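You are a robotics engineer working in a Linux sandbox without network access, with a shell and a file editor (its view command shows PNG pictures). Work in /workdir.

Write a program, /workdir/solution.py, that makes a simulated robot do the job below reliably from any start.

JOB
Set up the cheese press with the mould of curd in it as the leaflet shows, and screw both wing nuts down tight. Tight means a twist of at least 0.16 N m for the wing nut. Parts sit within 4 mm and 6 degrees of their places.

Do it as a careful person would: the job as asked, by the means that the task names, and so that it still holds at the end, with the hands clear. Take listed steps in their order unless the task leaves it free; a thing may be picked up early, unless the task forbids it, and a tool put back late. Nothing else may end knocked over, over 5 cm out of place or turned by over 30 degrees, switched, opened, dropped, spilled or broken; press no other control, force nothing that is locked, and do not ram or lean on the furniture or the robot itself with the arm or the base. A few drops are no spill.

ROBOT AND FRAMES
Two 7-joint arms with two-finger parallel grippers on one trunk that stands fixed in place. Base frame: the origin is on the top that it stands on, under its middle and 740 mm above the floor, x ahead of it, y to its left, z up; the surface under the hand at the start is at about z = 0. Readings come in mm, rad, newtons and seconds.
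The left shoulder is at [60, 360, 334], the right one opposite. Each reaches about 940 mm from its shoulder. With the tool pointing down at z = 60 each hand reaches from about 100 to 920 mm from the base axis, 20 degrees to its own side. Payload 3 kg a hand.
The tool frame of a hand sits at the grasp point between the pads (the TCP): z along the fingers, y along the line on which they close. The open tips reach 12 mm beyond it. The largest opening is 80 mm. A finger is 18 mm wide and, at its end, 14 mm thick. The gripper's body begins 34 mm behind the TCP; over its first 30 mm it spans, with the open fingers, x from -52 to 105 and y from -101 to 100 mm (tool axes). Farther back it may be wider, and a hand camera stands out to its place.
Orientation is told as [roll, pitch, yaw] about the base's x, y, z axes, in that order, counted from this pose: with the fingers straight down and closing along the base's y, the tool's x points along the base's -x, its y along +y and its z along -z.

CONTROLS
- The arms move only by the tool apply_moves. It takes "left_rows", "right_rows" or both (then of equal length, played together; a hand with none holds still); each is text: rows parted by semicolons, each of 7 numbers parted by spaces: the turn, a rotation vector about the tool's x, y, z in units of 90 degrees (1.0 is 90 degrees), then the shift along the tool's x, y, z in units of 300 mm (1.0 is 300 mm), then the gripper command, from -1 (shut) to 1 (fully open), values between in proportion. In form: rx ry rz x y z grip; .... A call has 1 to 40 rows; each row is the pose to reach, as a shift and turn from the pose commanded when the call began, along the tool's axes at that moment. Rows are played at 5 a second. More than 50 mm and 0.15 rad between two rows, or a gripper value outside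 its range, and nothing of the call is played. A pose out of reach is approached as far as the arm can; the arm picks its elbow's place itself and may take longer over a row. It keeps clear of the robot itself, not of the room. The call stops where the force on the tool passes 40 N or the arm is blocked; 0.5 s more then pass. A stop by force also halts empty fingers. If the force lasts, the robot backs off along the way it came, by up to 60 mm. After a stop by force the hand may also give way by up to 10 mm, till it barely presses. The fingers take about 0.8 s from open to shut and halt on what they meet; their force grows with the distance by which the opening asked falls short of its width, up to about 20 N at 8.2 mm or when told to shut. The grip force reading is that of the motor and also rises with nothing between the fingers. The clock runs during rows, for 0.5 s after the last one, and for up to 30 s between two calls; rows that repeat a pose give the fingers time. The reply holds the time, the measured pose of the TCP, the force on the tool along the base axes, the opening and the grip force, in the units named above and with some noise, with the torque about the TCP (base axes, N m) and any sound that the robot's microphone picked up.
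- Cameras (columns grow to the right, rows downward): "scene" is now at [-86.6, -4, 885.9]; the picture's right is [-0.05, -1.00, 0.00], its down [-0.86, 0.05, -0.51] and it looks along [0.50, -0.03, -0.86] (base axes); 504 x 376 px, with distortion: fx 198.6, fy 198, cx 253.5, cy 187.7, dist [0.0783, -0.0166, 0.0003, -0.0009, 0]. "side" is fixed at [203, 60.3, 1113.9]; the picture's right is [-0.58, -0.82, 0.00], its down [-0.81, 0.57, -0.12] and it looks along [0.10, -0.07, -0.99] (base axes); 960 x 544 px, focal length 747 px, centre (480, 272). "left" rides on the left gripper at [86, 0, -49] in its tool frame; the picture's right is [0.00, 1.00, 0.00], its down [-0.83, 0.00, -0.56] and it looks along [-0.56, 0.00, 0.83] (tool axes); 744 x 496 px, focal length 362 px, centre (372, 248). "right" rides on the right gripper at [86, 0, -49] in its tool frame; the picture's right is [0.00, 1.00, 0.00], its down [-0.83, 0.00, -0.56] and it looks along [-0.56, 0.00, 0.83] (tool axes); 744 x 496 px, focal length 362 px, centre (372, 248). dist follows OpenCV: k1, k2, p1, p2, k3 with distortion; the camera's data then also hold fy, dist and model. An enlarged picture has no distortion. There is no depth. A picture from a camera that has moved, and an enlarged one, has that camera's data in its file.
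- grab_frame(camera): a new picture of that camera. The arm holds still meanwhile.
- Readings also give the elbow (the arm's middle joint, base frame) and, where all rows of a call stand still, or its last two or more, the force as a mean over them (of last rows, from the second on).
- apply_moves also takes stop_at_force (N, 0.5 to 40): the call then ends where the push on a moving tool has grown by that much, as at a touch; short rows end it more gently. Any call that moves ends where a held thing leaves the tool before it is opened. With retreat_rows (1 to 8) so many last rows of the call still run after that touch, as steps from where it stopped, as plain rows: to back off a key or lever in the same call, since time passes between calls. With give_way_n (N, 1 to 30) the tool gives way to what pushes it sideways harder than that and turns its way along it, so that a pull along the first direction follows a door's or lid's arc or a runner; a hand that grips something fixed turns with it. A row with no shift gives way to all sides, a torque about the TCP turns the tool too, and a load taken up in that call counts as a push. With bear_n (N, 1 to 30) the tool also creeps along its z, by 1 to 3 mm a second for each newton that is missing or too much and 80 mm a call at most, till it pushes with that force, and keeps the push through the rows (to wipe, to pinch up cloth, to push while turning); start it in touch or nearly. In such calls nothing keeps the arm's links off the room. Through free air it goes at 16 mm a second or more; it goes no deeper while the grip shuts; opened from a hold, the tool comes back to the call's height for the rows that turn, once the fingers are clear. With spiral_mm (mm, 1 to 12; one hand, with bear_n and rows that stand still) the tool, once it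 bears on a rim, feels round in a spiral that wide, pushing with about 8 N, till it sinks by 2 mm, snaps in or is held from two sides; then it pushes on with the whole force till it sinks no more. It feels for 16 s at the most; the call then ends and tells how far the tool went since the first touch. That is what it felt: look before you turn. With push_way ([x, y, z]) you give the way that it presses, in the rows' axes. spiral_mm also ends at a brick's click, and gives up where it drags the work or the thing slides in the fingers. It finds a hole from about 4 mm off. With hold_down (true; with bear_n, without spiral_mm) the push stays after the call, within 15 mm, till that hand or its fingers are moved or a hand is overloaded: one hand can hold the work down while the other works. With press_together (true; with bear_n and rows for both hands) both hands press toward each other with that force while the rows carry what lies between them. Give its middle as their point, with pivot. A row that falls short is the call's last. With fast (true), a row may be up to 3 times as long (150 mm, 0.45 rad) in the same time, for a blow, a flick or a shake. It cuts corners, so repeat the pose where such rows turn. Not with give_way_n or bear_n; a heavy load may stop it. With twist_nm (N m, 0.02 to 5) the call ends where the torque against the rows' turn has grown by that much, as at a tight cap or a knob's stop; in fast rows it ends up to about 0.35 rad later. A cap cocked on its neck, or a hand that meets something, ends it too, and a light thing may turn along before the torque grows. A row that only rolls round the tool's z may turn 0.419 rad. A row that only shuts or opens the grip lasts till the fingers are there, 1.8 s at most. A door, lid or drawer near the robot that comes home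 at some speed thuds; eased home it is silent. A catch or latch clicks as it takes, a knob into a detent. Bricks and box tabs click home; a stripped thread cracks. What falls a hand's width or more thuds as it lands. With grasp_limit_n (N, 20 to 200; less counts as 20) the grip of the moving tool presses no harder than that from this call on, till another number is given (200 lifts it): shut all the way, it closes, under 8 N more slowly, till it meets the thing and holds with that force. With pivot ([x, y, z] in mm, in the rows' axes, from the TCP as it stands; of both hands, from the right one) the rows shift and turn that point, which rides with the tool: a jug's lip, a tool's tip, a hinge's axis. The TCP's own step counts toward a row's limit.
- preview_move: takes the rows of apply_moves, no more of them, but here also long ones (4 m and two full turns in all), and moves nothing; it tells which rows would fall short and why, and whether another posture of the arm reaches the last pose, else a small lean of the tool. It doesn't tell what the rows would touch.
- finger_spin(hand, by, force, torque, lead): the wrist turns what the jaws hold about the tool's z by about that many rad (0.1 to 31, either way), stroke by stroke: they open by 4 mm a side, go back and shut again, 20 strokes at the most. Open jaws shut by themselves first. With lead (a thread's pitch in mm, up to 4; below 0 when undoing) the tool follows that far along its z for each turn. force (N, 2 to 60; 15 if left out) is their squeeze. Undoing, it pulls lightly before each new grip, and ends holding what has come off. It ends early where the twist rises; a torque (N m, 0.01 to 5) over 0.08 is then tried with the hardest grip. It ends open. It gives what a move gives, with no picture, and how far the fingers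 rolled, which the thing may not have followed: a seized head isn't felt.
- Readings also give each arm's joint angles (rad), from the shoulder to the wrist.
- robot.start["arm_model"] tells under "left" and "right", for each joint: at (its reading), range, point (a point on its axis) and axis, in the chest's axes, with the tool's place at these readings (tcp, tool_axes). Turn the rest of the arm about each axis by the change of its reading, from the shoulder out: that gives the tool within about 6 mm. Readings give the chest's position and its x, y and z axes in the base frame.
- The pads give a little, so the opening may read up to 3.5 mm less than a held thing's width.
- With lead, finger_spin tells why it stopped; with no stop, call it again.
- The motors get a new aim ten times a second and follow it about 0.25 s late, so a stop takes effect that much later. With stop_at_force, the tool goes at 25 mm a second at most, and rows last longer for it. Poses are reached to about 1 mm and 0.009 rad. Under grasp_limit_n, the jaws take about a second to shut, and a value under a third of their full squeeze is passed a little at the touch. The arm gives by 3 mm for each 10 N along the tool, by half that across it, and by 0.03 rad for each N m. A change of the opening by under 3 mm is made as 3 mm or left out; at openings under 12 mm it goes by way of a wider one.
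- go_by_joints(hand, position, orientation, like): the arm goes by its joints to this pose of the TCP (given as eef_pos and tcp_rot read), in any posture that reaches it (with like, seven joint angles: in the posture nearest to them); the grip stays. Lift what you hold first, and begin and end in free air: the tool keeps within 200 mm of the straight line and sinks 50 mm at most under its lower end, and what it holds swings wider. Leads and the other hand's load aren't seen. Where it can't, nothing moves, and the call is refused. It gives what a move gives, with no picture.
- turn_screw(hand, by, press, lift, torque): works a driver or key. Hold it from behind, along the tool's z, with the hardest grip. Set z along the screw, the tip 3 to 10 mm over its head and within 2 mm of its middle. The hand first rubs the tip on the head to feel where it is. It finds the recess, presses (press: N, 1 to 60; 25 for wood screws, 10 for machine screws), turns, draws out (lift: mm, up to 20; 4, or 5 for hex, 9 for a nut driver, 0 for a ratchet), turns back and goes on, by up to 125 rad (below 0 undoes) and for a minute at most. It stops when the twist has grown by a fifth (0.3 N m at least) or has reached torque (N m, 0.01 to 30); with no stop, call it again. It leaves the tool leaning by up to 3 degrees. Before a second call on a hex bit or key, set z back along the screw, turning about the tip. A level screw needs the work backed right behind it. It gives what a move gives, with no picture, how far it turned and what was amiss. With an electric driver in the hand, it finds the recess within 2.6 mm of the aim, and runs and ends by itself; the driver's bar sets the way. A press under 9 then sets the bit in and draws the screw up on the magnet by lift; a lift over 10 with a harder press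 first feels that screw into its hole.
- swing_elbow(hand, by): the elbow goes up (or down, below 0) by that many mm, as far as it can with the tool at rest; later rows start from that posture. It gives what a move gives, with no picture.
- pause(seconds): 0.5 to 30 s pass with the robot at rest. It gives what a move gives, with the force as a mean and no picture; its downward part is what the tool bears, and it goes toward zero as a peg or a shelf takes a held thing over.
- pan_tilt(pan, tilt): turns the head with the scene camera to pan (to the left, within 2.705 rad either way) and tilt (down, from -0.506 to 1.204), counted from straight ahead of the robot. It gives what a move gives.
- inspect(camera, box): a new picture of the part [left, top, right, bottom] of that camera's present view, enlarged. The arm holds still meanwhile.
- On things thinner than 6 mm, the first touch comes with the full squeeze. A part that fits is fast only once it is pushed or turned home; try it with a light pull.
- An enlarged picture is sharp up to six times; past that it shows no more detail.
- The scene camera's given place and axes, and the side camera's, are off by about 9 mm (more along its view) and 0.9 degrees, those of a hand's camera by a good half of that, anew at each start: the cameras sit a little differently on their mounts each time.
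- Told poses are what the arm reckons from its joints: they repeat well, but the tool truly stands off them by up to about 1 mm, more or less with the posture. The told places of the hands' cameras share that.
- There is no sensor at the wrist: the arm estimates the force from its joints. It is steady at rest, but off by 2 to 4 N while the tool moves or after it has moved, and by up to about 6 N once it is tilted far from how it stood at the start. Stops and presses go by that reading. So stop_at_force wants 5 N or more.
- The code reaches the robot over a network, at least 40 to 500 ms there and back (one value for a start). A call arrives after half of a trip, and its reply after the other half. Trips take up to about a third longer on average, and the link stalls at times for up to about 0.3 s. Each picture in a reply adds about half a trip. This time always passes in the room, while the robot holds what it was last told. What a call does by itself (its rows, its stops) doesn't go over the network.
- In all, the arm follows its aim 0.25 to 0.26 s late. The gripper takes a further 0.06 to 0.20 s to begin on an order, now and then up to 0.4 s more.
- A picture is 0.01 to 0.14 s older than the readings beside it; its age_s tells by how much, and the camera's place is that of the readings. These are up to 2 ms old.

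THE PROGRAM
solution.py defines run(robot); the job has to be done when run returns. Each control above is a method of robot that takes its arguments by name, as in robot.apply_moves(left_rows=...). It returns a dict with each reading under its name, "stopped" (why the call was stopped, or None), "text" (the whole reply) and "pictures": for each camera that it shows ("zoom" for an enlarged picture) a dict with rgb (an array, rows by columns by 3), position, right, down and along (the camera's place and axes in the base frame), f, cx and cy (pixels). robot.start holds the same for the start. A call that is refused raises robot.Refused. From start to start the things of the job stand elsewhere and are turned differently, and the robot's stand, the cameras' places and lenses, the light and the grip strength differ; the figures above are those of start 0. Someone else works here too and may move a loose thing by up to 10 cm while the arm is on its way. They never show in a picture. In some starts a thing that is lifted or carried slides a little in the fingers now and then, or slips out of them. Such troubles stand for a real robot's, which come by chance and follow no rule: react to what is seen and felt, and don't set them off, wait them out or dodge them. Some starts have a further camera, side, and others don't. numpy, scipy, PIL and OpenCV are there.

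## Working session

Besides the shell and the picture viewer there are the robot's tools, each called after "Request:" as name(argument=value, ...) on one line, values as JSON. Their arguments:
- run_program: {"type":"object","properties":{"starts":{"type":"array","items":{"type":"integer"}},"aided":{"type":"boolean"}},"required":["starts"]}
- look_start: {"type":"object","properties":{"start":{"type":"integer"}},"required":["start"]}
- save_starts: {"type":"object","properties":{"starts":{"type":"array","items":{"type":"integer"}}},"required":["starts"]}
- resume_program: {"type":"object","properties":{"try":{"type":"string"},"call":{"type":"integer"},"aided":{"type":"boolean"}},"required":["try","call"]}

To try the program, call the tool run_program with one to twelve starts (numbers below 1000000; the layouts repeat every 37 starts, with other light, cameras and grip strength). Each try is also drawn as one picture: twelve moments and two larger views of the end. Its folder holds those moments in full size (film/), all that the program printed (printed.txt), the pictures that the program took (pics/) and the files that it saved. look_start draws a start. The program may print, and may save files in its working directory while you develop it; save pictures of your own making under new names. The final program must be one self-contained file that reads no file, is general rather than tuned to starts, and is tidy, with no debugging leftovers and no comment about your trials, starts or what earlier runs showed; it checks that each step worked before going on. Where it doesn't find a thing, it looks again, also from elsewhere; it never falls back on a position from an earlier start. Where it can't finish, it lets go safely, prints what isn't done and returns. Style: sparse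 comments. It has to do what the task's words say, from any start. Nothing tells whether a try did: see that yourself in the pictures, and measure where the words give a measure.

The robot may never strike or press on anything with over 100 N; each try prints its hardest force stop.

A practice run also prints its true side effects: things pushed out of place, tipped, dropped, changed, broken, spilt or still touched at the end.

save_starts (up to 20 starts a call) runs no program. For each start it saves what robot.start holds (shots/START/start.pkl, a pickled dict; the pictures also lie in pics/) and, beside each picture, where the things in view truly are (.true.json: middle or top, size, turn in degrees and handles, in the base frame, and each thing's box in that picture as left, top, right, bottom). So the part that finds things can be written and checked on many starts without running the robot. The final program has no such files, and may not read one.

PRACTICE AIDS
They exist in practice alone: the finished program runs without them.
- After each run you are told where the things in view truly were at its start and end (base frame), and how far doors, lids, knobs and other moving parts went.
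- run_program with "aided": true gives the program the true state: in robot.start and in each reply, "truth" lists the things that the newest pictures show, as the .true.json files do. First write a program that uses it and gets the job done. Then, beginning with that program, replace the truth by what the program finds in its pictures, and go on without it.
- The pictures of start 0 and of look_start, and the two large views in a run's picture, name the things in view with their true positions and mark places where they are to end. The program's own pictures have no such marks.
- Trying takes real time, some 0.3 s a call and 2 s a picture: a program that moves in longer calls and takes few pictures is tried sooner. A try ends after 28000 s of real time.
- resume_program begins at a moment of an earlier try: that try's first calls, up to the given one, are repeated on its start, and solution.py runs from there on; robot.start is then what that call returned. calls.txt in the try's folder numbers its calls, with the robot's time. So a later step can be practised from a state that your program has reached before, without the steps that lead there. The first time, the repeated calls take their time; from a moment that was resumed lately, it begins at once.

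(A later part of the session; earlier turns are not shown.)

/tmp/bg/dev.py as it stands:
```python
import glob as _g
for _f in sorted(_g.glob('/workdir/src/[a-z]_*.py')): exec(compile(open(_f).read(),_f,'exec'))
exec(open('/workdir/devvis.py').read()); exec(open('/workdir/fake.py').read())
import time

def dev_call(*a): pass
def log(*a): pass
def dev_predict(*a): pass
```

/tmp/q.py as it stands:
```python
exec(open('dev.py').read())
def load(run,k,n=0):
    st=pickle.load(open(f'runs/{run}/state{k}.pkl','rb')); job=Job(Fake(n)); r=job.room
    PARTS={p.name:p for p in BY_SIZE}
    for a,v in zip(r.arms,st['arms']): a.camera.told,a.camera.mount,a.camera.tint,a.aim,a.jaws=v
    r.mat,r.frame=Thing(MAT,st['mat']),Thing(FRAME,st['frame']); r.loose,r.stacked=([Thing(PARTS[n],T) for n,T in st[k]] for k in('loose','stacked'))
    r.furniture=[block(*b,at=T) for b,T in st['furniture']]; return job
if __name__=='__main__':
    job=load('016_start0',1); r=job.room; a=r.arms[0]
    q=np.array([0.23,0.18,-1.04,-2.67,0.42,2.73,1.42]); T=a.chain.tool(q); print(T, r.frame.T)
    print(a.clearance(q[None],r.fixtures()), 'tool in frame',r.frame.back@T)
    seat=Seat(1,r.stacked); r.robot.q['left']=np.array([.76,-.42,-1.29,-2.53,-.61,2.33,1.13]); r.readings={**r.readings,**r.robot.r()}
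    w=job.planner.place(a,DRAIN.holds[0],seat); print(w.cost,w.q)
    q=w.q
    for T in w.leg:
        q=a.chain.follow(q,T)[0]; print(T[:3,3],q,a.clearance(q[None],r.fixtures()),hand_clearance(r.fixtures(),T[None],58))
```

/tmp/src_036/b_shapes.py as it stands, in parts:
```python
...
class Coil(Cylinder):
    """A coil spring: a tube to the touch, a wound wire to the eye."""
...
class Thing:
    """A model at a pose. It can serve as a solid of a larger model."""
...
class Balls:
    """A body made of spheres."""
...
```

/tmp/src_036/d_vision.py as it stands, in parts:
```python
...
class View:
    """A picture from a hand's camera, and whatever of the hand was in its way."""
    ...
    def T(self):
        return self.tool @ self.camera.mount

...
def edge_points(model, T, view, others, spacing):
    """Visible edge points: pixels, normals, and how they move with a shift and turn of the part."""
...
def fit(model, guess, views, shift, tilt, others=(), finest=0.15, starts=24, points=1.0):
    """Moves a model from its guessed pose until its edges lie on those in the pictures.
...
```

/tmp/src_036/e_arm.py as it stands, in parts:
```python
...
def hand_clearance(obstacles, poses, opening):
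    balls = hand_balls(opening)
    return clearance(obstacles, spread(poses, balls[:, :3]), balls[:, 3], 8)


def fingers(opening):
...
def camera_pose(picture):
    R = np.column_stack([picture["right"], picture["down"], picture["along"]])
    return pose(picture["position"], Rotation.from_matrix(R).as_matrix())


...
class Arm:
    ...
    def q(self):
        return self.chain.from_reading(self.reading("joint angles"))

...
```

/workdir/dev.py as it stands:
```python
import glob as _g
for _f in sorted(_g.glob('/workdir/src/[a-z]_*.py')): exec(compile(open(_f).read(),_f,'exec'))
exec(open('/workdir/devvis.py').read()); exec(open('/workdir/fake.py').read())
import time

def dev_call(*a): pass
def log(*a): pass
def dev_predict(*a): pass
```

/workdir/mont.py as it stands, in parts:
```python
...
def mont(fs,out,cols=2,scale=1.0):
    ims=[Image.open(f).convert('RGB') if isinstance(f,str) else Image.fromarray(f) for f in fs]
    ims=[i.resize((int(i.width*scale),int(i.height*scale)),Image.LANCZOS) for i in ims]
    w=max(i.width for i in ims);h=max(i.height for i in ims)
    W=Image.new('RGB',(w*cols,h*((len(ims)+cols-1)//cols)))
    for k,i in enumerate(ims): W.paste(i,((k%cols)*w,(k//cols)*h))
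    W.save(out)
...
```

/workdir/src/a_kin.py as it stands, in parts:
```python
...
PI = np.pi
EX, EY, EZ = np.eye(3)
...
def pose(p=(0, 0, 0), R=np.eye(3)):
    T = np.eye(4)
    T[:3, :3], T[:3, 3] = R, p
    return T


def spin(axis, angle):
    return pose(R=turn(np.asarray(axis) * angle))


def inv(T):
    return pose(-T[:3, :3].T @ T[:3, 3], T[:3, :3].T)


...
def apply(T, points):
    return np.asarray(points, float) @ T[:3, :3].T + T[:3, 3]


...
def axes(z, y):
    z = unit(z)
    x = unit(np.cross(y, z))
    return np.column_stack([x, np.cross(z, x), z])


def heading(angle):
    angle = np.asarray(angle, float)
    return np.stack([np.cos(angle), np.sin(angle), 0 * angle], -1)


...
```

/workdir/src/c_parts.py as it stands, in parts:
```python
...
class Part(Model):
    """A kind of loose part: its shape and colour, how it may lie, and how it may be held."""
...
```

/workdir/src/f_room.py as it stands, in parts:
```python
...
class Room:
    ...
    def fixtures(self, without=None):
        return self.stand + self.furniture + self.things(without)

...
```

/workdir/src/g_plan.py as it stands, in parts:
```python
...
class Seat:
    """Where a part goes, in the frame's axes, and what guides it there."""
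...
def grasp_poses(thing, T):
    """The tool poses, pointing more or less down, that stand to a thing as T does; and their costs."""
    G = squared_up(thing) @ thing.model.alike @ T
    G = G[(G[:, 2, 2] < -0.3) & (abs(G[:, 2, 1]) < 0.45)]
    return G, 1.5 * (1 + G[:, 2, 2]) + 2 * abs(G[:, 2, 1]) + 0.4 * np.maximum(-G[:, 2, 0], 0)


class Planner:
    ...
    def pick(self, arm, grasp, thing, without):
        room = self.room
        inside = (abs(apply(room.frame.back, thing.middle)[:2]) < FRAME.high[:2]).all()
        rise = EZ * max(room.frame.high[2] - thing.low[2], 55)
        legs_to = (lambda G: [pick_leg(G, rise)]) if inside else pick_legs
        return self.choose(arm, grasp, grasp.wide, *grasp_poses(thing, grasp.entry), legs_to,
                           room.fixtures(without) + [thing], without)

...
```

```bash
cd /workdir && cat > /tmp/f2.py <<'E'
exec(open('/tmp/q.py').read().split("if __name__")[0])
def pitch(g): return int(round(np.degrees(np.arcsin(np.clip(g.T[2,0],-1,1)))))
for run,k in [('038_start3',9),('038_start1',9)]:
    job=load(run,k,int(run[-1])); r=job.room; seat=Seat(k,r.stacked); P=job.planner
    th=[t for t in r.loose if t.model is seat.part][0]
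    print(run,th.middle,th.T[:3,2],'mat-rel',apply(r.mat.back,th.middle),th.low,r.mat.T[:3,3])
    for g in seat.part.holds:
        G,c=grasp_poses(th,g.entry)
        if not len(G): continue
        near=r.fixtures(th)+[th]
        sp=hand_clearance(near,G,g.wide); b=sp.argmax()
        print(pitch(g),g.width,g.T[:3,3].round(0),len(G),sp.max().round(1),[(getattr(t.model,'name','blk%d'%i),hand_clearance([t],G[[b]],g.wide)[0].round(1).item()) for i,t in enumerate(near) if hand_clearance([t],G[[b]],g.wide)[0]<1],[round(P.pick(a,g,th,th).cost,1) for a in r.arms] if sp.max()>0 else '')
E
python3 /tmp/f2.py; python3 mont.py 2>&1 | head -3; cat mont.py
```

```text
038_start3 [307.727 453.904  -3.983] [0.012 0.937 0.35 ] mat-rel [-20.984 463.99   -3.966] [298.03  435.592 -18.477] [329.059 -10.07   -0.016]
0 19 [ 0.  0. 28.] 6 -33.7 [('blk3', -33.7)] 
15 19 [ 1.  0. 28.] 3 -32.1 [('blk3', -32.1)] 
0 19 [ 0.  0. 34.] 6 -33.5 [('blk3', -33.5)] 
-15 19 [-1.  0. 28.] 3 -19.4 [('blk3', -19.4)] 
30 19 [ 1.  0. 28.] 3 -33.1 [('blk3', -33.1)] 
15 19 [ 2.  0. 34.] 3 -35.6 [('blk3', -35.6)] 
-25 19 [-1.  0. 28.] 3 -14.8 [('blk3', -14.8)] 
-15 19 [-2.  0. 34.] 3 -15.9 [('blk3', -15.9)] 
42 19 [ 2.  0. 27.] 6 -14.2 [('blk3', -14.2)] 
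30 19 [ 4.  0. 33.] 3 -28.5 [('blk3', -28.5)] 
51 19 [ 2.  0. 27.] 6 -13.4 [('blk3', -13.4)] 
-25 19 [-4.  0. 33.] 3 -10.5 [('blk3', -10.5)] 
0 32 [ 0. -5. 16.] 18 -24.7 [('blk3', -24.7), ('blk5', -12.4)] 
-40 19 [-2.  0. 27.] 6 -14.3 [('blk3', -14.3)] 
58 19 [ 3.  0. 27.] 6 -12.7 [('blk3', -12.7)] 
-50 19 [-2.  0. 27.] 6 -13.5 [('blk3', -13.5)] 
-60 19 [-3.  0. 26.] 6 -12.4 [('blk3', -12.4)] 
66 19 [ 3.  0. 26.] 6 -11.6 [('blk3', -11.6)] 
78 19 [ 3.  0. 26.] 6 -12.3 [('blk3', -12.3)] 
90 19 [ 3.  0. 25.] 6 -13.6 [('blk3', -13.6)] 
42 19 [ 6.  0. 32.] 6 -8.9 [('blk3', -8.9)] 
0 32 [ 1. -5. 16.] 20 -25.7 [('blk3', -25.7), ('blk5', -12.8)] 
0 32 [ 0. -8. 16.] 18 -21.9 [('blk3', -21.9), ('blk5', -11.5)] 
51 19 [ 7.  0. 31.] 6 -7.7 [('blk3', -7.7)] 
0 32 [ 1. -8. 16.] 20 -22.9 [('blk3', -22.9), ('blk5', -11.7)] 
0 32 [  0. -11.  16.] 18 -19.1 [('blk3', -19.1), ('blk5', -8.7)] 
-40 19 [-6.  0. 32.] 6 -9.1 [('blk3', -9.1)] 
58 19 [ 8.  0. 30.] 6 -6.8 [('blk3', -6.8)] 
-50 19 [-7.  0. 31.] 6 -7.9 [('blk3', -7.9)] 
-60 19 [-8.  0. 30.] 6 -6.5 [('blk3', -6.5)] 
66 19 [ 8.  0. 29.] 6 -5.6 [('blk3', -5.6)] 
78 19 [ 9.  0. 27.] 6 -6.3 [('blk3', -6.3)] 
90 19 [ 9.  0. 25.] 6 -8.0 [('blk3', -8.0)] 
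0 32 [  1. -11.  16.] 20 -20.1 [('blk3', -20.1), ('blk5', -8.9)] 
038_start1 [196.886 438.963   9.058] [ 0.984 -0.091 -0.15 ] mat-rel [-182.617  398.476    9.134] [179.471 428.187  -2.609] [379.681  40.568  -0.063]
15 19 [ 1.  0. 28.] 3 -79.9 [('blk1', -79.9), ('blk3', -36.6)] 
-15 19 [-1.  0. 28.] 3 -79.9 [('blk1', -79.9), ('blk3', -21.8)] 
30 19 [ 1.  0. 28.] 6 -29.8 [('blk3', -29.8), ('blk5', -19.0), ('wing nut', -5.2)] 
15 19 [ 2.  0. 34.] 3 -81.5 [('blk1', -81.5), ('blk3', -35.0)] 
-25 19 [-1.  0. 28.] 3 -78.5 [('blk1', -78.5), ('blk3', -11.3)] 
-15 19 [-2.  0. 34.] 3 -81.5 [('blk1', -81.5), ('blk3', -19.5)] 
42 19 [ 2.  0. 27.] 6 -37.0 [('blk3', -37.0), ('blk5', -22.3)] 
30 19 [ 4.  0. 33.] 6 -30.7 [('blk3', -30.7), ('blk5', -21.3), ('wing nut', 1.0)] 
51 19 [ 2.  0. 27.] 6 -40.6 [('blk3', -40.6), ('blk5', -21.9)] 
-25 19 [-4.  0. 33.] 3 -79.3 [('blk1', -79.3), ('blk3', -8.1)] 
0 32 [ 0. -5. 16.] 18 -10.0 [('blk1', -3.3), ('blk3', -6.7), ('blk5', -10.0)] 
-40 19 [-2.  0. 27.] 6 -19.9 [('blk3', -17.1), ('blk5', -19.9)] 
58 19 [ 3.  0. 27.] 6 -28.1 [('blk3', -28.1), ('blk5', -26.0)] 
-50 19 [-2.  0. 27.] 6 -16.2 [('blk3', -6.2), ('blk5', -16.2)] 
-60 19 [-3.  0. 26.] 6 -6.1 [('blk3', -6.1), ('blk5', -5.0)] 
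66 19 [ 3.  0. 26.] 6 -25.0 [('blk3', -13.1), ('blk5', -25.0)] 
78 19 [ 3.  0. 26.] 6 -5.1 [('blk3', -5.1), ('blk5', -2.7)] 
90 19 [ 3.  0. 25.] 6 -3.7 [('blk3', -3.7)] 
42 19 [ 6.  0. 32.] 6 -40.3 [('blk3', -40.3), ('blk5', -19.0)] 
0 32 [ 1. -5. 16.] 20 -10.3 [('blk1', -9.9), ('blk3', -5.7), ('blk5', -10.3)] 
0 32 [ 0. -8. 16.] 18 -10.1 [('blk3', -5.6), ('blk5', -10.1)] 
51 19 [ 7.  0. 31.] 6 -36.7 [('blk3', -36.7), ('blk5', -18.0)] 
0 32 [ 1. -8. 16.] 20 -10.3 [('blk1', -9.3), ('blk3', -2.8), ('blk5', -10.3)] 
0 32 [  0. -11.  16.] 18 -10.3 [('blk1', -1.6), ('blk3', -0.9), ('blk5', -10.3)] 
-40 19 [-6.  0. 32.] 6 -18.5 [('blk3', -12.3), ('blk5', -18.5)] 
58 19 [ 8.  0. 30.] 6 -30.3 [('blk3', -23.8), ('blk5', -30.3)] 
-50 19 [-7.  0. 31.] 6 -12.2 [('blk3', -2.2), ('blk5', -12.2)] 
-60 19 [-8.  0. 30.] 6 -1.5 [('blk3', -1.5), ('blk5', -0.3)] 
66 19 [ 8.  0. 29.] 6 -20.0 [('blk3', -8.1), ('blk5', -20.0)] 
78 19 [ 9.  0. 27.] 6 0.5 [('blk3', 0.5)] [inf, inf]
90 19 [ 9.  0. 25.] 6 2.2 [] [np.float64(1.8), inf]
0 32 [  1. -11.  16.] 20 -10.1 [('blk3', -2.0), ('blk5', -10.1)] 
Traceback (most recent call last):
  File "/workdir/mont.py", line 11, in <module>
    mont(sys.argv[4:],sys.argv[1],int(sys.argv[2]),float(sys.argv[3]))
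import sys
from PIL import Image
def mont(fs,out,cols=2,scale=1.0):
    ims=[Image.open(f).convert('RGB') if isinstance(f,str) else Image.fromarray(f) for f in fs]
    ims=[i.resize((int(i.width*scale),int(i.height*scale)),Image.LANCZOS) for i in ims]
    w=max(i.width for i in ims);h=max(i.height for i in ims)
    W=Image.new('RGB',(w*cols,h*((len(ims)+cols-1)//cols)))
    for k,i in enumerate(ims): W.paste(i,((k%cols)*w,(k//cols)*h))
    W.save(out)
if __name__=='__main__':
    mont(sys.argv[4:],sys.argv[1],int(sys.argv[2]),float(sys.argv[3]))
```

View /workdir/runs/038_start1/film.png

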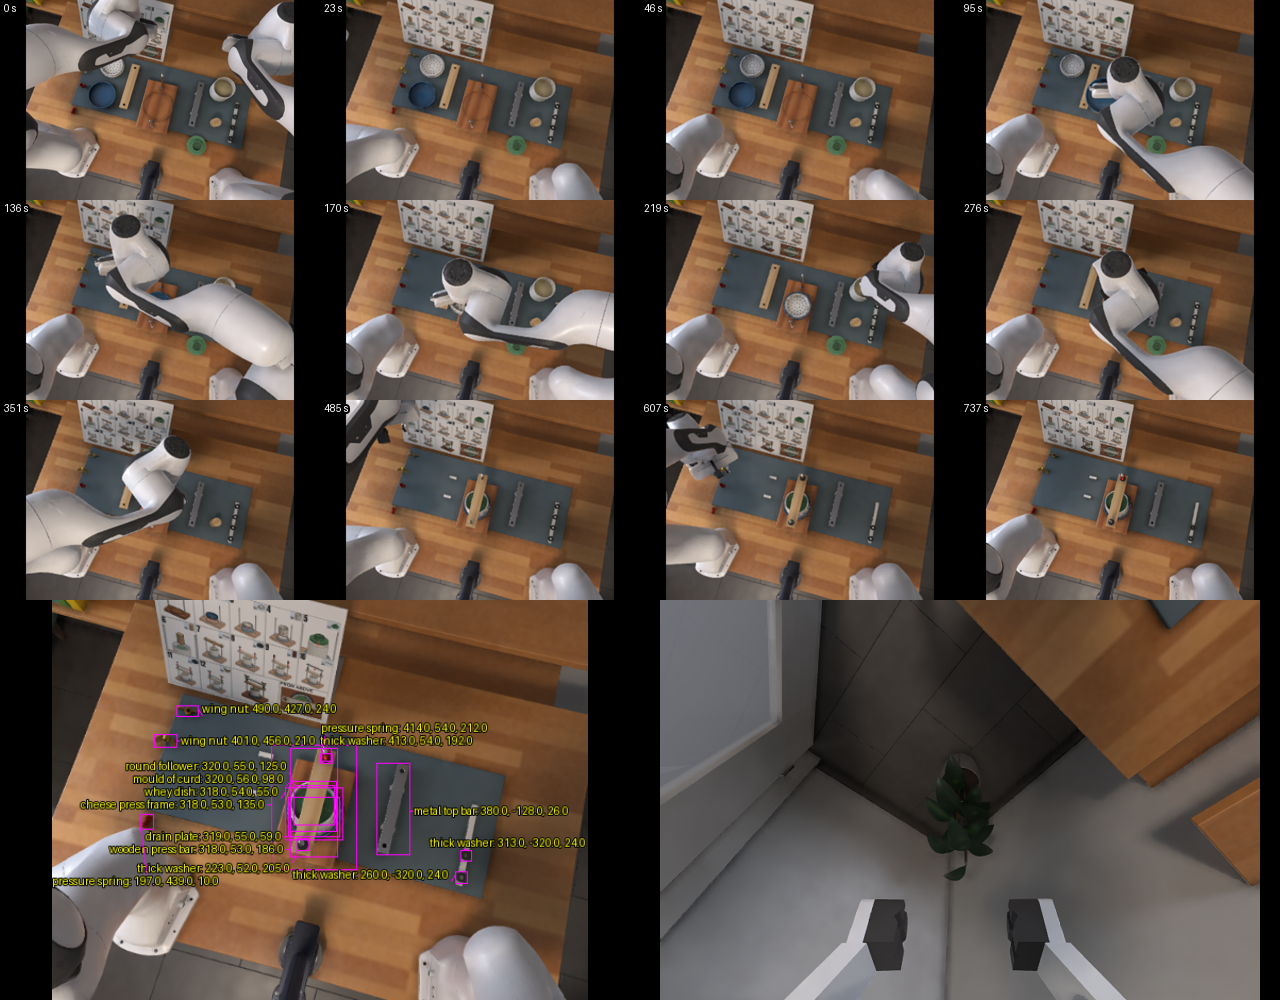

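```bash
cd /workdir && python3 mont.py /tmp/m.png 3 0.55 runs/038_start3/s08{6,7}.jpg runs/038_start1/s{098,100,102,104,105,106,109}.jpg; ls runs/038_start1/pics | tail -30 | tr '\n' ' '; cat src/b_shapes.py
```

```text
436_zoom.json 436_zoom.png 438_zoom.json 438_zoom.png 443_zoom.json 443_zoom.png 444_left.json 444_left.png 451_zoom.json 451_zoom.png 452_left.json 452_left.png 454_zoom.json 454_zoom.png 455_left.json 455_left.png 457_zoom.json 457_zoom.png 460_zoom.json 460_zoom.png 466_zoom.json 466_zoom.png 467_left.json 467_left.png 469_zoom.json 469_zoom.png 471_zoom.json 471_zoom.png 472_left.json 472_left.png 

# ------------------------------------------------------------------ shapes

class Solid:
    """A convex outline drawn out from z0 to z1, with round holes (x, y, radius) through it."""

    def __init__(self, z0, z1, holes=(), frame=None):
        self.z0, self.z1, self.holes, self.frame = z0, z1, holes, frame
        self.back = None if frame is None else inv(frame)

    def local(self, points):
        return points if self.frame is None else apply(self.back, points)

    def distance(self, points):
        P = self.local(points)
        a = self.flat_distance(P[..., :2])
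        for x, y, r in self.holes:
            a = np.maximum(a, r - np.hypot(P[..., 0] - x, P[..., 1] - y))
        b = np.maximum(self.z0 - P[..., 2], P[..., 2] - self.z1)
        return np.minimum(np.maximum(a, b), 0) + np.hypot(np.maximum(a, 0), np.maximum(b, 0))

    def pierced(self, points, eye):
        """How far each line of sight from a point to the eye runs inside the solid."""
        P = self.local(points)
        D = self.local(eye) - P
        length = norm(D)
        D = D / length[:, None] + 1e-9
        a, b = (self.z0 - P[:, 2]) / D[:, 2], (self.z1 - P[:, 2]) / D[:, 2]
        near, far = self.flat_span(P[:, :2], D[:, :2])
        near = np.maximum(np.maximum(near, np.minimum(a, b)), 0)
        far = np.minimum(np.minimum(far, np.maximum(a, b)), length)
        inside = np.maximum(far - near, 0)
        for x, y, r in self.holes:
            a, b = circle_span(P[:, :2] - (x, y), D[:, :2], r)
            inside -= np.maximum(np.minimum(far, b) - np.maximum(near, a), 0)
        return inside

    def edges(self, eye, spacing):
        """Points and tangents of all edges and outlines, as seen from the eye."""
        found = self.own_edges(self.local(eye), spacing)
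        for x, y, r in self.holes:
            found += [circle_edge(x, y, z, r, spacing) for z in (self.z0, self.z1)]
        P, D = (np.concatenate(a) for a in zip(*found))
        return (P, D) if self.frame is None else (apply(self.frame, P), D @ self.frame[:3, :3].T)

    def corners(self):
        P = np.array([(x, y, z) for x, y in self.outline for z in (self.z0, self.z1)])
        return P if self.frame is None else apply(self.frame, P)


def circle_span(P, D, radius):
    a, b = (D ** 2).sum(1), (P * D).sum(1)
    root = np.sqrt(np.maximum(b * b - a * ((P ** 2).sum(1) - radius ** 2), 0))
    return (-b - root) / a, (-b + root) / a


def circle_edge(x, y, z, radius, spacing):
    angle = np.linspace(0, 2 * PI, max(int(2 * PI * radius / spacing), 14), endpoint=False)
    return heading(angle) * radius + (x, y, z), heading(angle + PI / 2)


def line_edge(a, b, spacing):
    a, b = np.asarray(a, float), np.asarray(b, float)
    n = max(int(norm(b - a) / spacing), 1)
    return a + np.outer((np.arange(n) + 0.5) / n, b - a), np.tile(unit(b - a), (n, 1))


class Cylinder(Solid):
    def __init__(self, radius, z0, z1, bore=0, at=(0, 0)):
        super().__init__(z0, z1, [(*at, bore)] if bore else [])
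        self.radius, self.at = radius, np.array(at, float)
        self.outline = heading(np.arange(16) * PI / 8)[:, :2] * radius + at

    def flat_distance(self, P):
        return norm(P - self.at) - self.radius

    def flat_span(self, P, D):
        return circle_span(P - self.at, D, self.radius - 0.02)

    def own_edges(self, eye, spacing):
        found = [circle_edge(*self.at, z, self.radius, spacing) for z in (self.z0, self.z1)]
        v = eye[:2] - self.at
        if norm(v) > self.radius and self.z1 - self.z0 > 2:
            for side in (1, -1):
                p = self.at + self.radius * heading(
                    np.arctan2(v[1], v[0]) + side * np.arccos(self.radius / norm(v)))[:2]
                found.append(line_edge((*p, self.z0), (*p, self.z1), spacing))
        return found


class Prism(Solid):
    def __init__(self, outline, z0, z1, holes=(), frame=None):
        super().__init__(z0, z1, holes, frame)
        self.outline = np.array(outline, float)
        side = unit(np.roll(self.outline, -1, 0) - self.outline)
        self.normals = np.column_stack([side[:, 1], -side[:, 0]])
        self.offsets = (self.normals * self.outline).sum(1)

    def flat_distance(self, P):
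        return (P @ self.normals.T - self.offsets).max(-1)

    def flat_span(self, P, D):
        rate = D @ self.normals.T
        t = (self.offsets - 0.01 - P @ self.normals.T) / rate
        return np.where(rate < 0, t, -np.inf).max(1), np.where(rate > 0, t, np.inf).min(1)

    def own_edges(self, eye, spacing):
        found = []
        for a, b in zip(self.outline, np.roll(self.outline, -1, 0)):
            found += [line_edge((*a, z), (*b, z), spacing) for z in (self.z0, self.z1)]
            found.append(line_edge((*a, self.z0), (*a, self.z1), spacing))
        return found


class Coil(Cylinder):
    """A coil spring: a tube to the touch, a wound wire to the eye."""

    def __init__(self, radius, wire, height, turns):
        super().__init__(radius + wire, 0, height, radius - wire)
        t = np.linspace(0, 1, 36 * int(turns))
        self.wire = wire
        self.line = heading(2 * PI * turns * t) * radius + np.outer(wire + (height - 2 * wire) * t, EZ)
        self.core = Balls(self.line, np.full(len(t), 0.85 * wire))

    def pierced(self, points, eye):
        return self.core.hides(points, eye) * 1.0

    def edges(self, eye, spacing):
        skip = max(int(spacing / norm(self.line[1] - self.line[0])), 1)
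        P, D = self.line[::skip], unit(np.gradient(self.line, axis=0))[::skip]
        side = unit(np.cross(D, P - eye)) * self.wire
        return np.vstack([P + side, P - side]), np.vstack([D, D])


def box(x0, x1, y0, y1, z0, z1, holes=()):
    return Prism([(x0, y0), (x1, y0), (x1, y1), (x0, y1)], z0, z1, holes)


class Model:
    """A rigid body made of solids."""

    def __init__(self, solids):
        self.solids = solids
        self.corners = np.concatenate([s.corners() for s in solids])
        self.low, self.high = self.corners.min(0), self.corners.max(0)
        self.middle = (self.low + self.high) / 2
        self.reach = norm(self.corners - self.middle).max()
        self.height = self.low[2] + self.high[2]

    def distance(self, points):
        return np.min([s.distance(points) for s in self.solids], 0)

    def hides(self, points, eye):
        return sum(s.pierced(points, eye) for s in self.solids) > 0.25

    def edges(self, eye, spacing):
        P, D = (np.concatenate(a) for a in zip(*[s.edges(eye, spacing) for s in self.solids]))
        seen = ~self.hides(P, eye)
        return P[seen], D[seen]


class Thing:
    """A model at a pose. It can serve as a solid of a larger model."""

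    def __init__(self, model, T=np.eye(4)):
        self.model, self.T, self.back = model, T, inv(T)
        self.middle = apply(T, model.middle)
        self.low, self.high = self.corners().min(0), self.corners().max(0)

    def corners(self):
        return apply(self.T, self.model.corners)

    def distance(self, points):
        return self.model.distance(apply(self.back, points))

    def pierced(self, points, eye):
        sight, off = points.mean(0) - eye, self.middle - eye
        nearest = unit(sight) * np.clip(off @ unit(sight), 0, norm(sight))
        if norm(off - nearest) > self.model.reach + norm(points - points.mean(0)).max():
            return np.zeros(len(points))
        return self.model.hides(apply(self.back, points), apply(self.back, eye)) * 1.0

    def hides(self, points, eye):
        return self.pierced(points, eye) > 0

    def edges(self, eye, spacing):
        P, D = self.model.edges(apply(self.back, eye), spacing)
        return apply(self.T, P), D @ self.T[:3, :3].T

    def carried(self, T):
        return Thing(self.model, T @ self.T)


class Balls:
    """A body made of spheres."""

    def __init__(self, centres, radii):
        self.centres, self.radii = centres, radii
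        self.low, self.high = (centres - radii[:, None]).min(0), (centres + radii[:, None]).max(0)

    def distance(self, points):
        return (cdist(points, self.centres) - self.radii).min(1)

    def hides(self, points, eye):
        way, off = unit(eye - points), self.centres - eye
        ahead = -way @ off.T
        return ((ahead > 0) & (ahead < norm(points - eye)[:, None])
                & ((off ** 2).sum(1) - ahead ** 2 < self.radii ** 2)).any(1)


def clearance(obstacles, centres, radii, enough=40):
    """The least gap between any obstacle and each set of spheres."""
    points = centres.reshape(-1, 3)
    radii = np.broadcast_to(radii, centres.shape[:-1]).ravel()
    gaps = np.full(len(points), float(enough))
    low, high = (points - (radii + enough)[:, None]).T, (points + (radii + enough)[:, None]).T
    for thing in obstacles:
        near = np.arange(len(points))
        for k in (2, 1, 0):
            near = near[(low[k, near] < thing.high[k]) & (high[k, near] > thing.low[k])]
        if len(near):
            gaps[near] = np.minimum(gaps[near], thing.distance(points[near]) - radii[near])
    return gaps.reshape(centres.shape[:-1]).min(-1)
```

View /tmp/m.png

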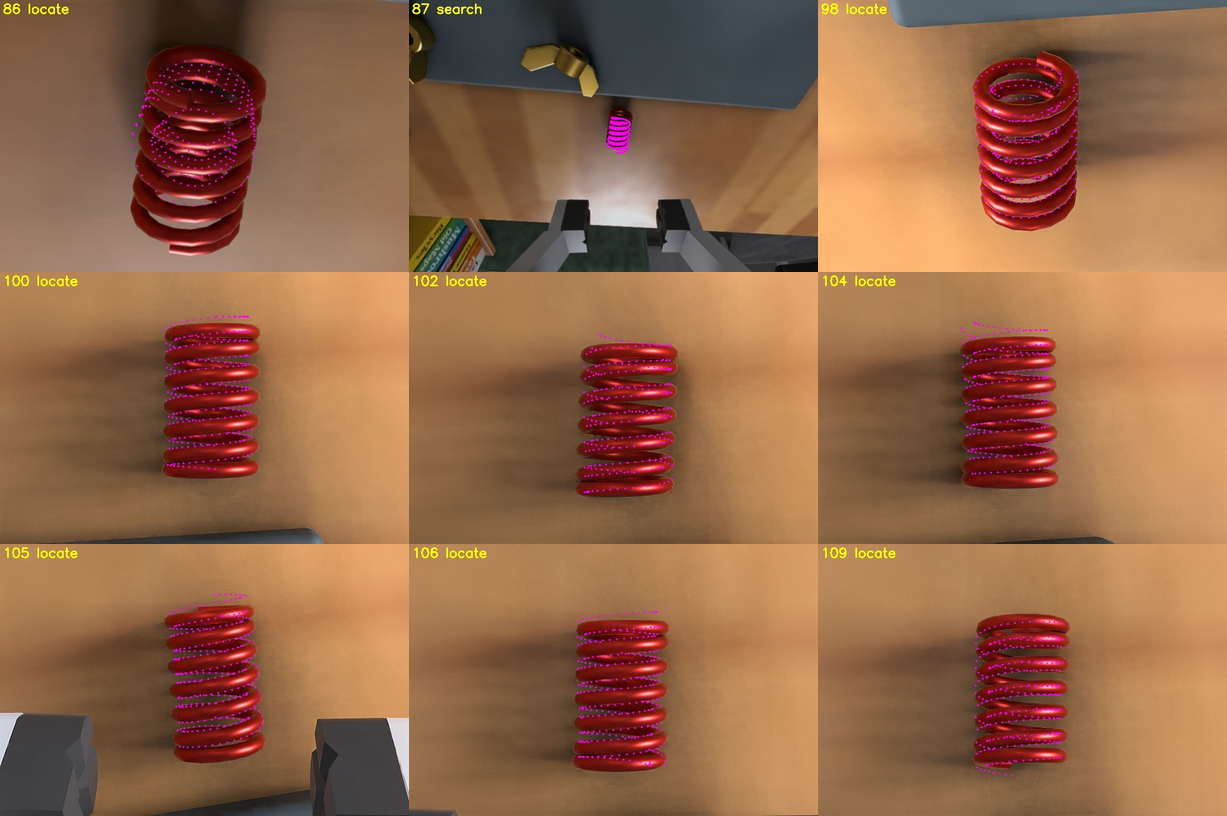

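```bash
cd /workdir && python3 - <<'E'
from PIL import Image
fs=['443','451','460','471']
W=Image.new('RGB',(1400,620))
for k,f in enumerate(fs):
    im=Image.open(f'runs/038_start1/pics/{f}_zoom.png'); print(im.size)
    W.paste(im.crop((270,50,510,475)).resize((350,620),Image.LANCZOS),(350*k,0))
W.save('/tmp/m.png')
E
cat runs/038_start1/pics/451_zoom.json; grep -n "inspect\|grab" runs/038_start1/calls.txt | tail -5; sed -n 420,430p runs/038_start1/calls.txt | cut -c1-200
```

```text
(744, 496)
(744, 496)
(744, 496)
(744, 496)
{"position": [192.9, 437.8, 187.6], "right": [0.0732, 0.9973, 0.0033], "down": [0.9923, -0.0726, -0.0998], "along": [-0.0993, 0.0106, -0.995], "f": 1555.7, "cx": 400.0, "cy": 95.3, "age_s": 0.029}420:420 694.3 s inspect
421:421 694.8 s grab_frame
423:423 697.1 s inspect
425:425 699.5 s inspect
426:426 700.1 s grab_frame
420 694.3 s inspect
421 694.8 s grab_frame
422 696.9 s apply_moves
423 697.1 s inspect
424 699.3 s apply_moves
425 699.5 s inspect
426 700.1 s grab_frame
427 730.4 s go_by_joints
428 732.4 s go_by_joints
429 734.3 s go_by_joints
430 736.4 s go_by_joints
```

View /tmp/m.png

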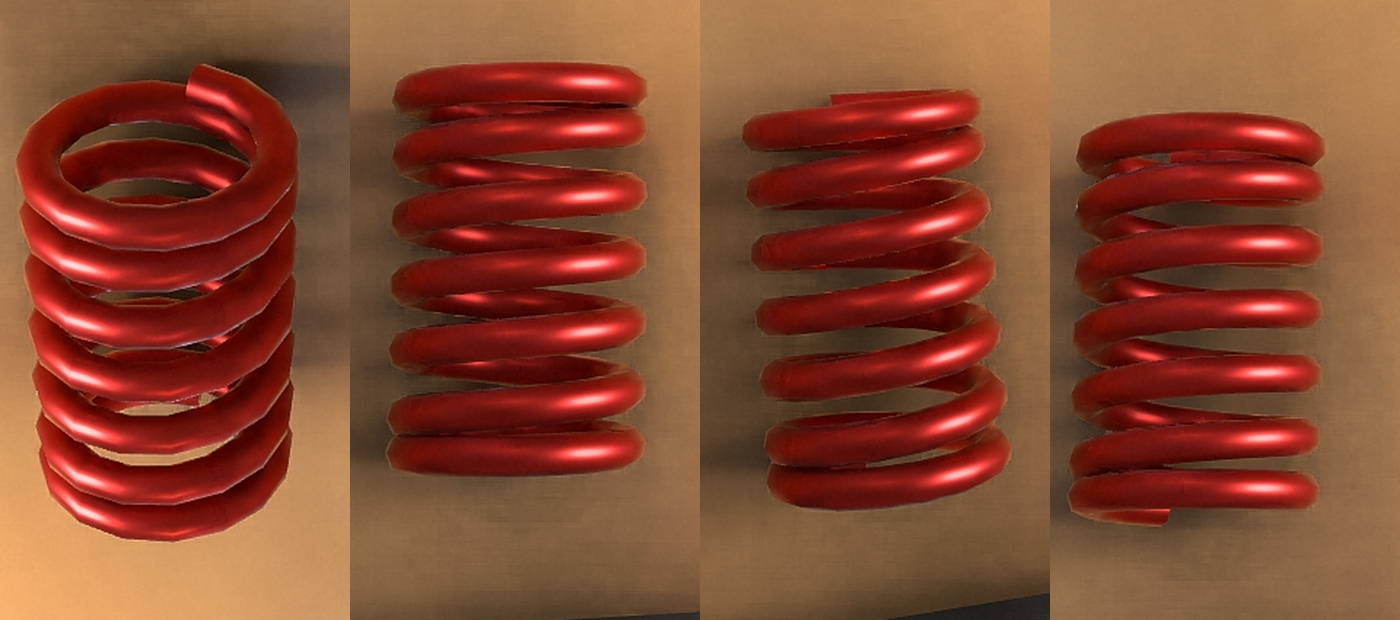

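```bash
cd /workdir && cat >> /tmp/q.py <<'E'
E
python3 - <<'E'
s=open('/tmp/q.py').read().split("if __name__")[0]
s+='''
from PIL import Image
def pitch(g): return int(round(np.degrees(np.arcsin(np.clip(g.T[2,0],-1,1)))))
def getview(job,run,name,side,opening=60):
    f=glob.glob(f'runs/{run}/pics/{name:03d}_*.json')[0]; p=json.load(open(f)); p['rgb']=np.array(Image.open(f[:-4]+'png').convert('RGB'))
    arm=job.room.arms[side=='right']; tool=camera_pose(p)@inv(arm.camera.told)
    return View(p,tool,arm.camera,[Thing(fingers(opening),tool)])
def draw(view,thing,others=()):
    im=view.rgb.copy(); uv=edge_points(thing.model,thing.T,view,others,(0.35*thing.model.reach**.62+.3)/2.5)[0]
    for p in uv: cv2.circle(im,tuple((p*16).astype(int)),20,(0,255,255),-1,cv2.LINE_AA,4)
    return im
from mont import mont
'''
open('/workdir/q.py','w').write(s)
E
cat > /tmp/f3.py <<'E'
exec(open('/workdir/q.py').read())
job=load('038_start1',9,1); r=job.room
V=[getview(job,'038_start1',n,'left') for n in (443,451,454,457,460,466,469,471)]
def model(N,e,pe,R=8,w=1.5,H=32):
    c=Coil(R,w,H,6); t=np.linspace(0,N,int(36*N))
    c.line=heading(2*PI*t)*R+np.outer(np.interp(t,[0,e,N-e,N],[w,w+e*pe,H-w-e*pe,H-w]),EZ); c.core=Balls(c.line,np.full(len(t),.85*w))
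    return Part('spring','red',[c],flips=True)
R0=axes(heading(np.radians(-4)),EZ); 
def best(m,T0=None):
    if T0 is None:
        L=[fit(m,pose(np.array([197,439,9.5])-R0@m.middle,R0)@spin(EZ,k*PI/4),V[1:4],1,0.02) for k in range(8)]
        T0=max(L,key=lambda f:f.support).T
    F=[fit(m,T0,[v],.5,.01,points=2) for v in V]
    return np.mean([f.support for f in F]),T0,F
for N,e,pe in [(6,1,29/6),(7,1,3),(7,.75,3),(7,1,3.3),(7,1,2.7),(7,.5,3),(7,1.25,3),(6.5,1,3),(7.5,1,3)]:
    s,T,F=best(model(N,e,pe)); print(N,e,pe,round(s,3),apply(T,[0,0,16]),T[:3,2])
m=model(7,1,3); s,T,F=best(m)
for R,w in [(8,1.4),(8,1.6),(7.8,1.5),(8.2,1.5),(8,1.5)]: print(R,w,best(model(7,1,3,R,w),T)[0])
mont([draw(V[k],F[k])[30:490,230:550] for k in (0,1,4,7)],'/tmp/m.png',4,1.1)
E
python3 /tmp/f3.py
```

```text
6 1 4.833333333333333 0.439 [196.248 439.43   10.992] [ 0.997 -0.072 -0.001]
7 1 3 0.346 [198.129 439.375  11.226] [ 0.999 -0.041  0.033]
7 0.75 3 0.35 [198.478 438.983  12.073] [ 0.999 -0.035  0.029]
7 1 3.3 0.35 [197.116 438.777  10.482] [ 0.998 -0.061  0.009]
7 1 2.7 0.367 [197.796 439.251  10.431] [ 0.998 -0.044  0.044]
7 0.5 3 0.347 [197.525 439.65    9.313] [ 0.996 -0.087 -0.007]
7 1.25 3 0.428 [198.752 439.241  10.985] [ 0.996 -0.084 -0.008]
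6.5 1 3 0.553 [197.382 439.141   9.204] [ 0.997 -0.079 -0.003]
7.5 1 3 0.366 [197.422 438.672   9.414] [ 0.998 -0.07  -0.01 ]
8 1.4 0.3476511920893095
8 1.6 0.34350924660589427
7.8 1.5 0.34412040554132395
8.2 1.5 0.3488126327631115
8 1.5 0.3456495046911599
```

View /tmp/m.png

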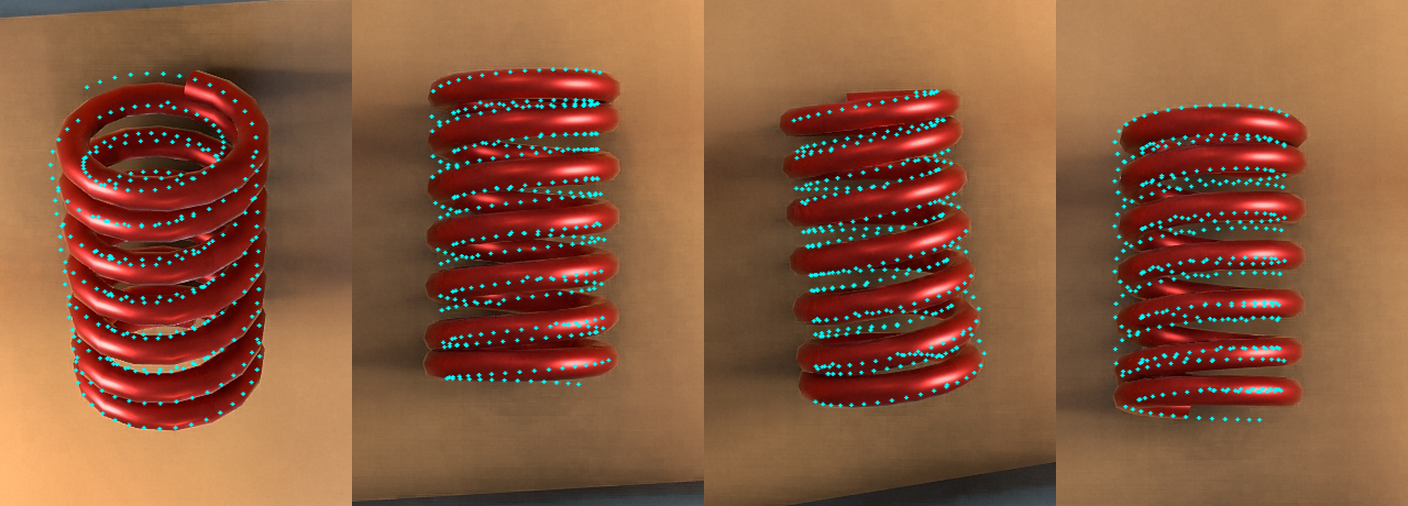

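```bash
cd /workdir && python3 - <<'E'
s=open('/tmp/f3.py').read().split("for N,e,pe in")[0]
s+='''
s,T,F=best(model(6.5,1,3))
for N,e,pe,R,w,H in [(6.5,1,3,8,1.5,32),(6.5,.75,3,8,1.5,32),(6.5,.75,2,8,1.5,32),(6.5,.5,0,8,1.5,32),(6.5,.5,1.5,8,1.5,32),(6.5,1,3.3,8,1.5,32),(6.5,1,2.7,8,1.5,32),(6.5,1.25,3.4,8,1.5,32),(6.5,1,3,8,1.6,32),(6.5,1,3,8,1.4,32),(6.5,1,3,7.8,1.5,32),(6.5,1,3,8.2,1.5,32),(6.5,1,3,8,1.5,31.4),(6.5,1,3,8,1.5,32.6)]:
    print(N,e,pe,R,w,H,round(best(model(N,e,pe,R,w,H),T@pose((0,0,16-H/2)))[0],3))
mont([draw(V[k],F[k])[30:490,230:550] for k in (0,1,4,7)],'/tmp/m.png',4,1.1)
'''
exec(s)
E
```

```text
6.5 1 3 8 1.5 32 0.553
6.5 0.75 3 8 1.5 32 0.509
6.5 0.75 2 8 1.5 32 0.468
6.5 0.5 0 8 1.5 32 0.372
6.5 0.5 1.5 8 1.5 32 0.536
6.5 1 3.3 8 1.5 32 0.538
6.5 1 2.7 8 1.5 32 0.469
6.5 1.25 3.4 8 1.5 32 0.521
6.5 1 3 8 1.6 32 0.495
6.5 1 3 8 1.4 32 0.517
6.5 1 3 7.8 1.5 32 0.55
6.5 1 3 8.2 1.5 32 0.55
6.5 1 3 8 1.5 31.4 0.513
6.5 1 3 8 1.5 32.6 0.44
```

View /tmp/m.png

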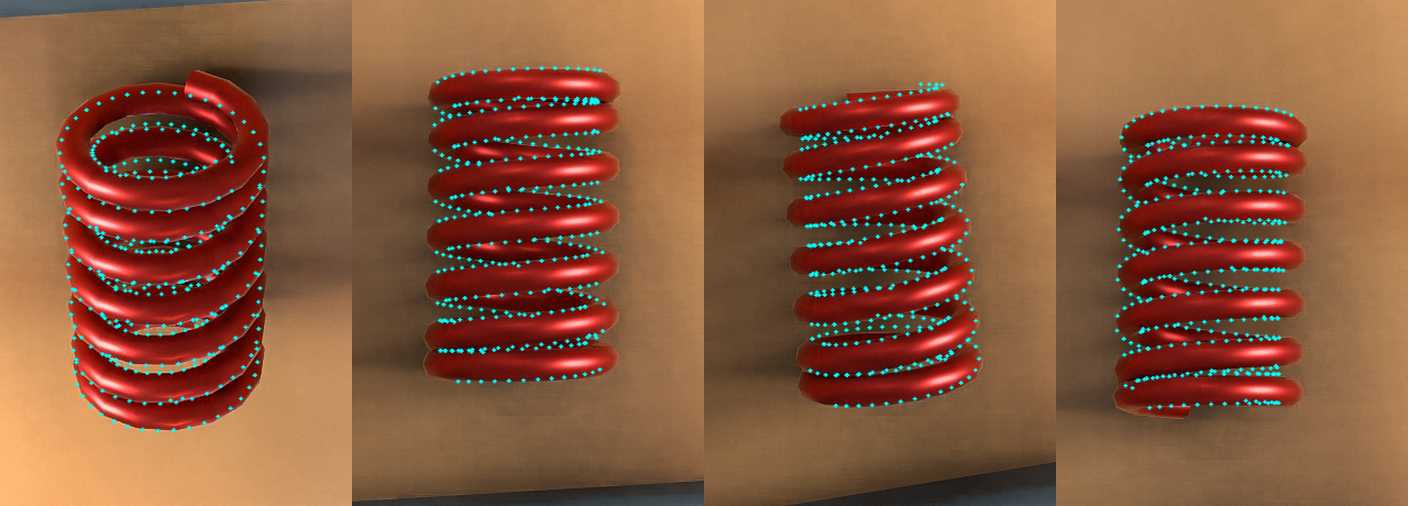

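```bash
cd /workdir && python3 - <<'E'
s=open('/tmp/f3.py').read().split("for N,e,pe in")[0]
s+='''
s,T,F=best(model(6.5,1,3))
def m2(N,e,z0,z1,R=8,w=1.5):
    c=Coil(R,w,32,6); t=np.linspace(-N/2,N/2,int(36*N))
    c.line=heading(2*PI*(t+3.25))*R+np.outer(16+np.interp(t,[-N/2,-e,e,N/2],[-z0,-z1,z1,z0]),EZ); c.core=Balls(c.line,np.full(len(t),.85*w))
    return Part('spring','red',[c],flips=True)
x=np.array([7,2.25,14.8,11.5,8,1.5]); f=lambda x: best(m2(*x),T)[0]; fx=f(x); print(fx)
for sc in (1,.5):
  for k,d in enumerate([.15,.25,.4,.3,.15,.06]):
    for sg in (1,-1):
        for _ in range(4):
            y=x.copy(); y[k]+=sg*d*sc
            if k==1: y[3]=x[3]*y[1]/x[1]
            fy=f(y)
            if fy>fx: x,fx=y,fy
            else: break
  print(x,fx)
s,T,F=best(m2(*x),T)
mont([draw(V[k],F[k])[30:490,230:550] for k in (0,1,4,7)],'/tmp/m.png',4,1.1)
'''
exec(s)
E
```

```text
0.5216949497382246
[ 6.55  2.25 14.8  11.5   8.    1.5 ] 0.5578909887782363
[ 6.55  2.25 14.6  11.35  8.15  1.44] 0.5822077914882129
```

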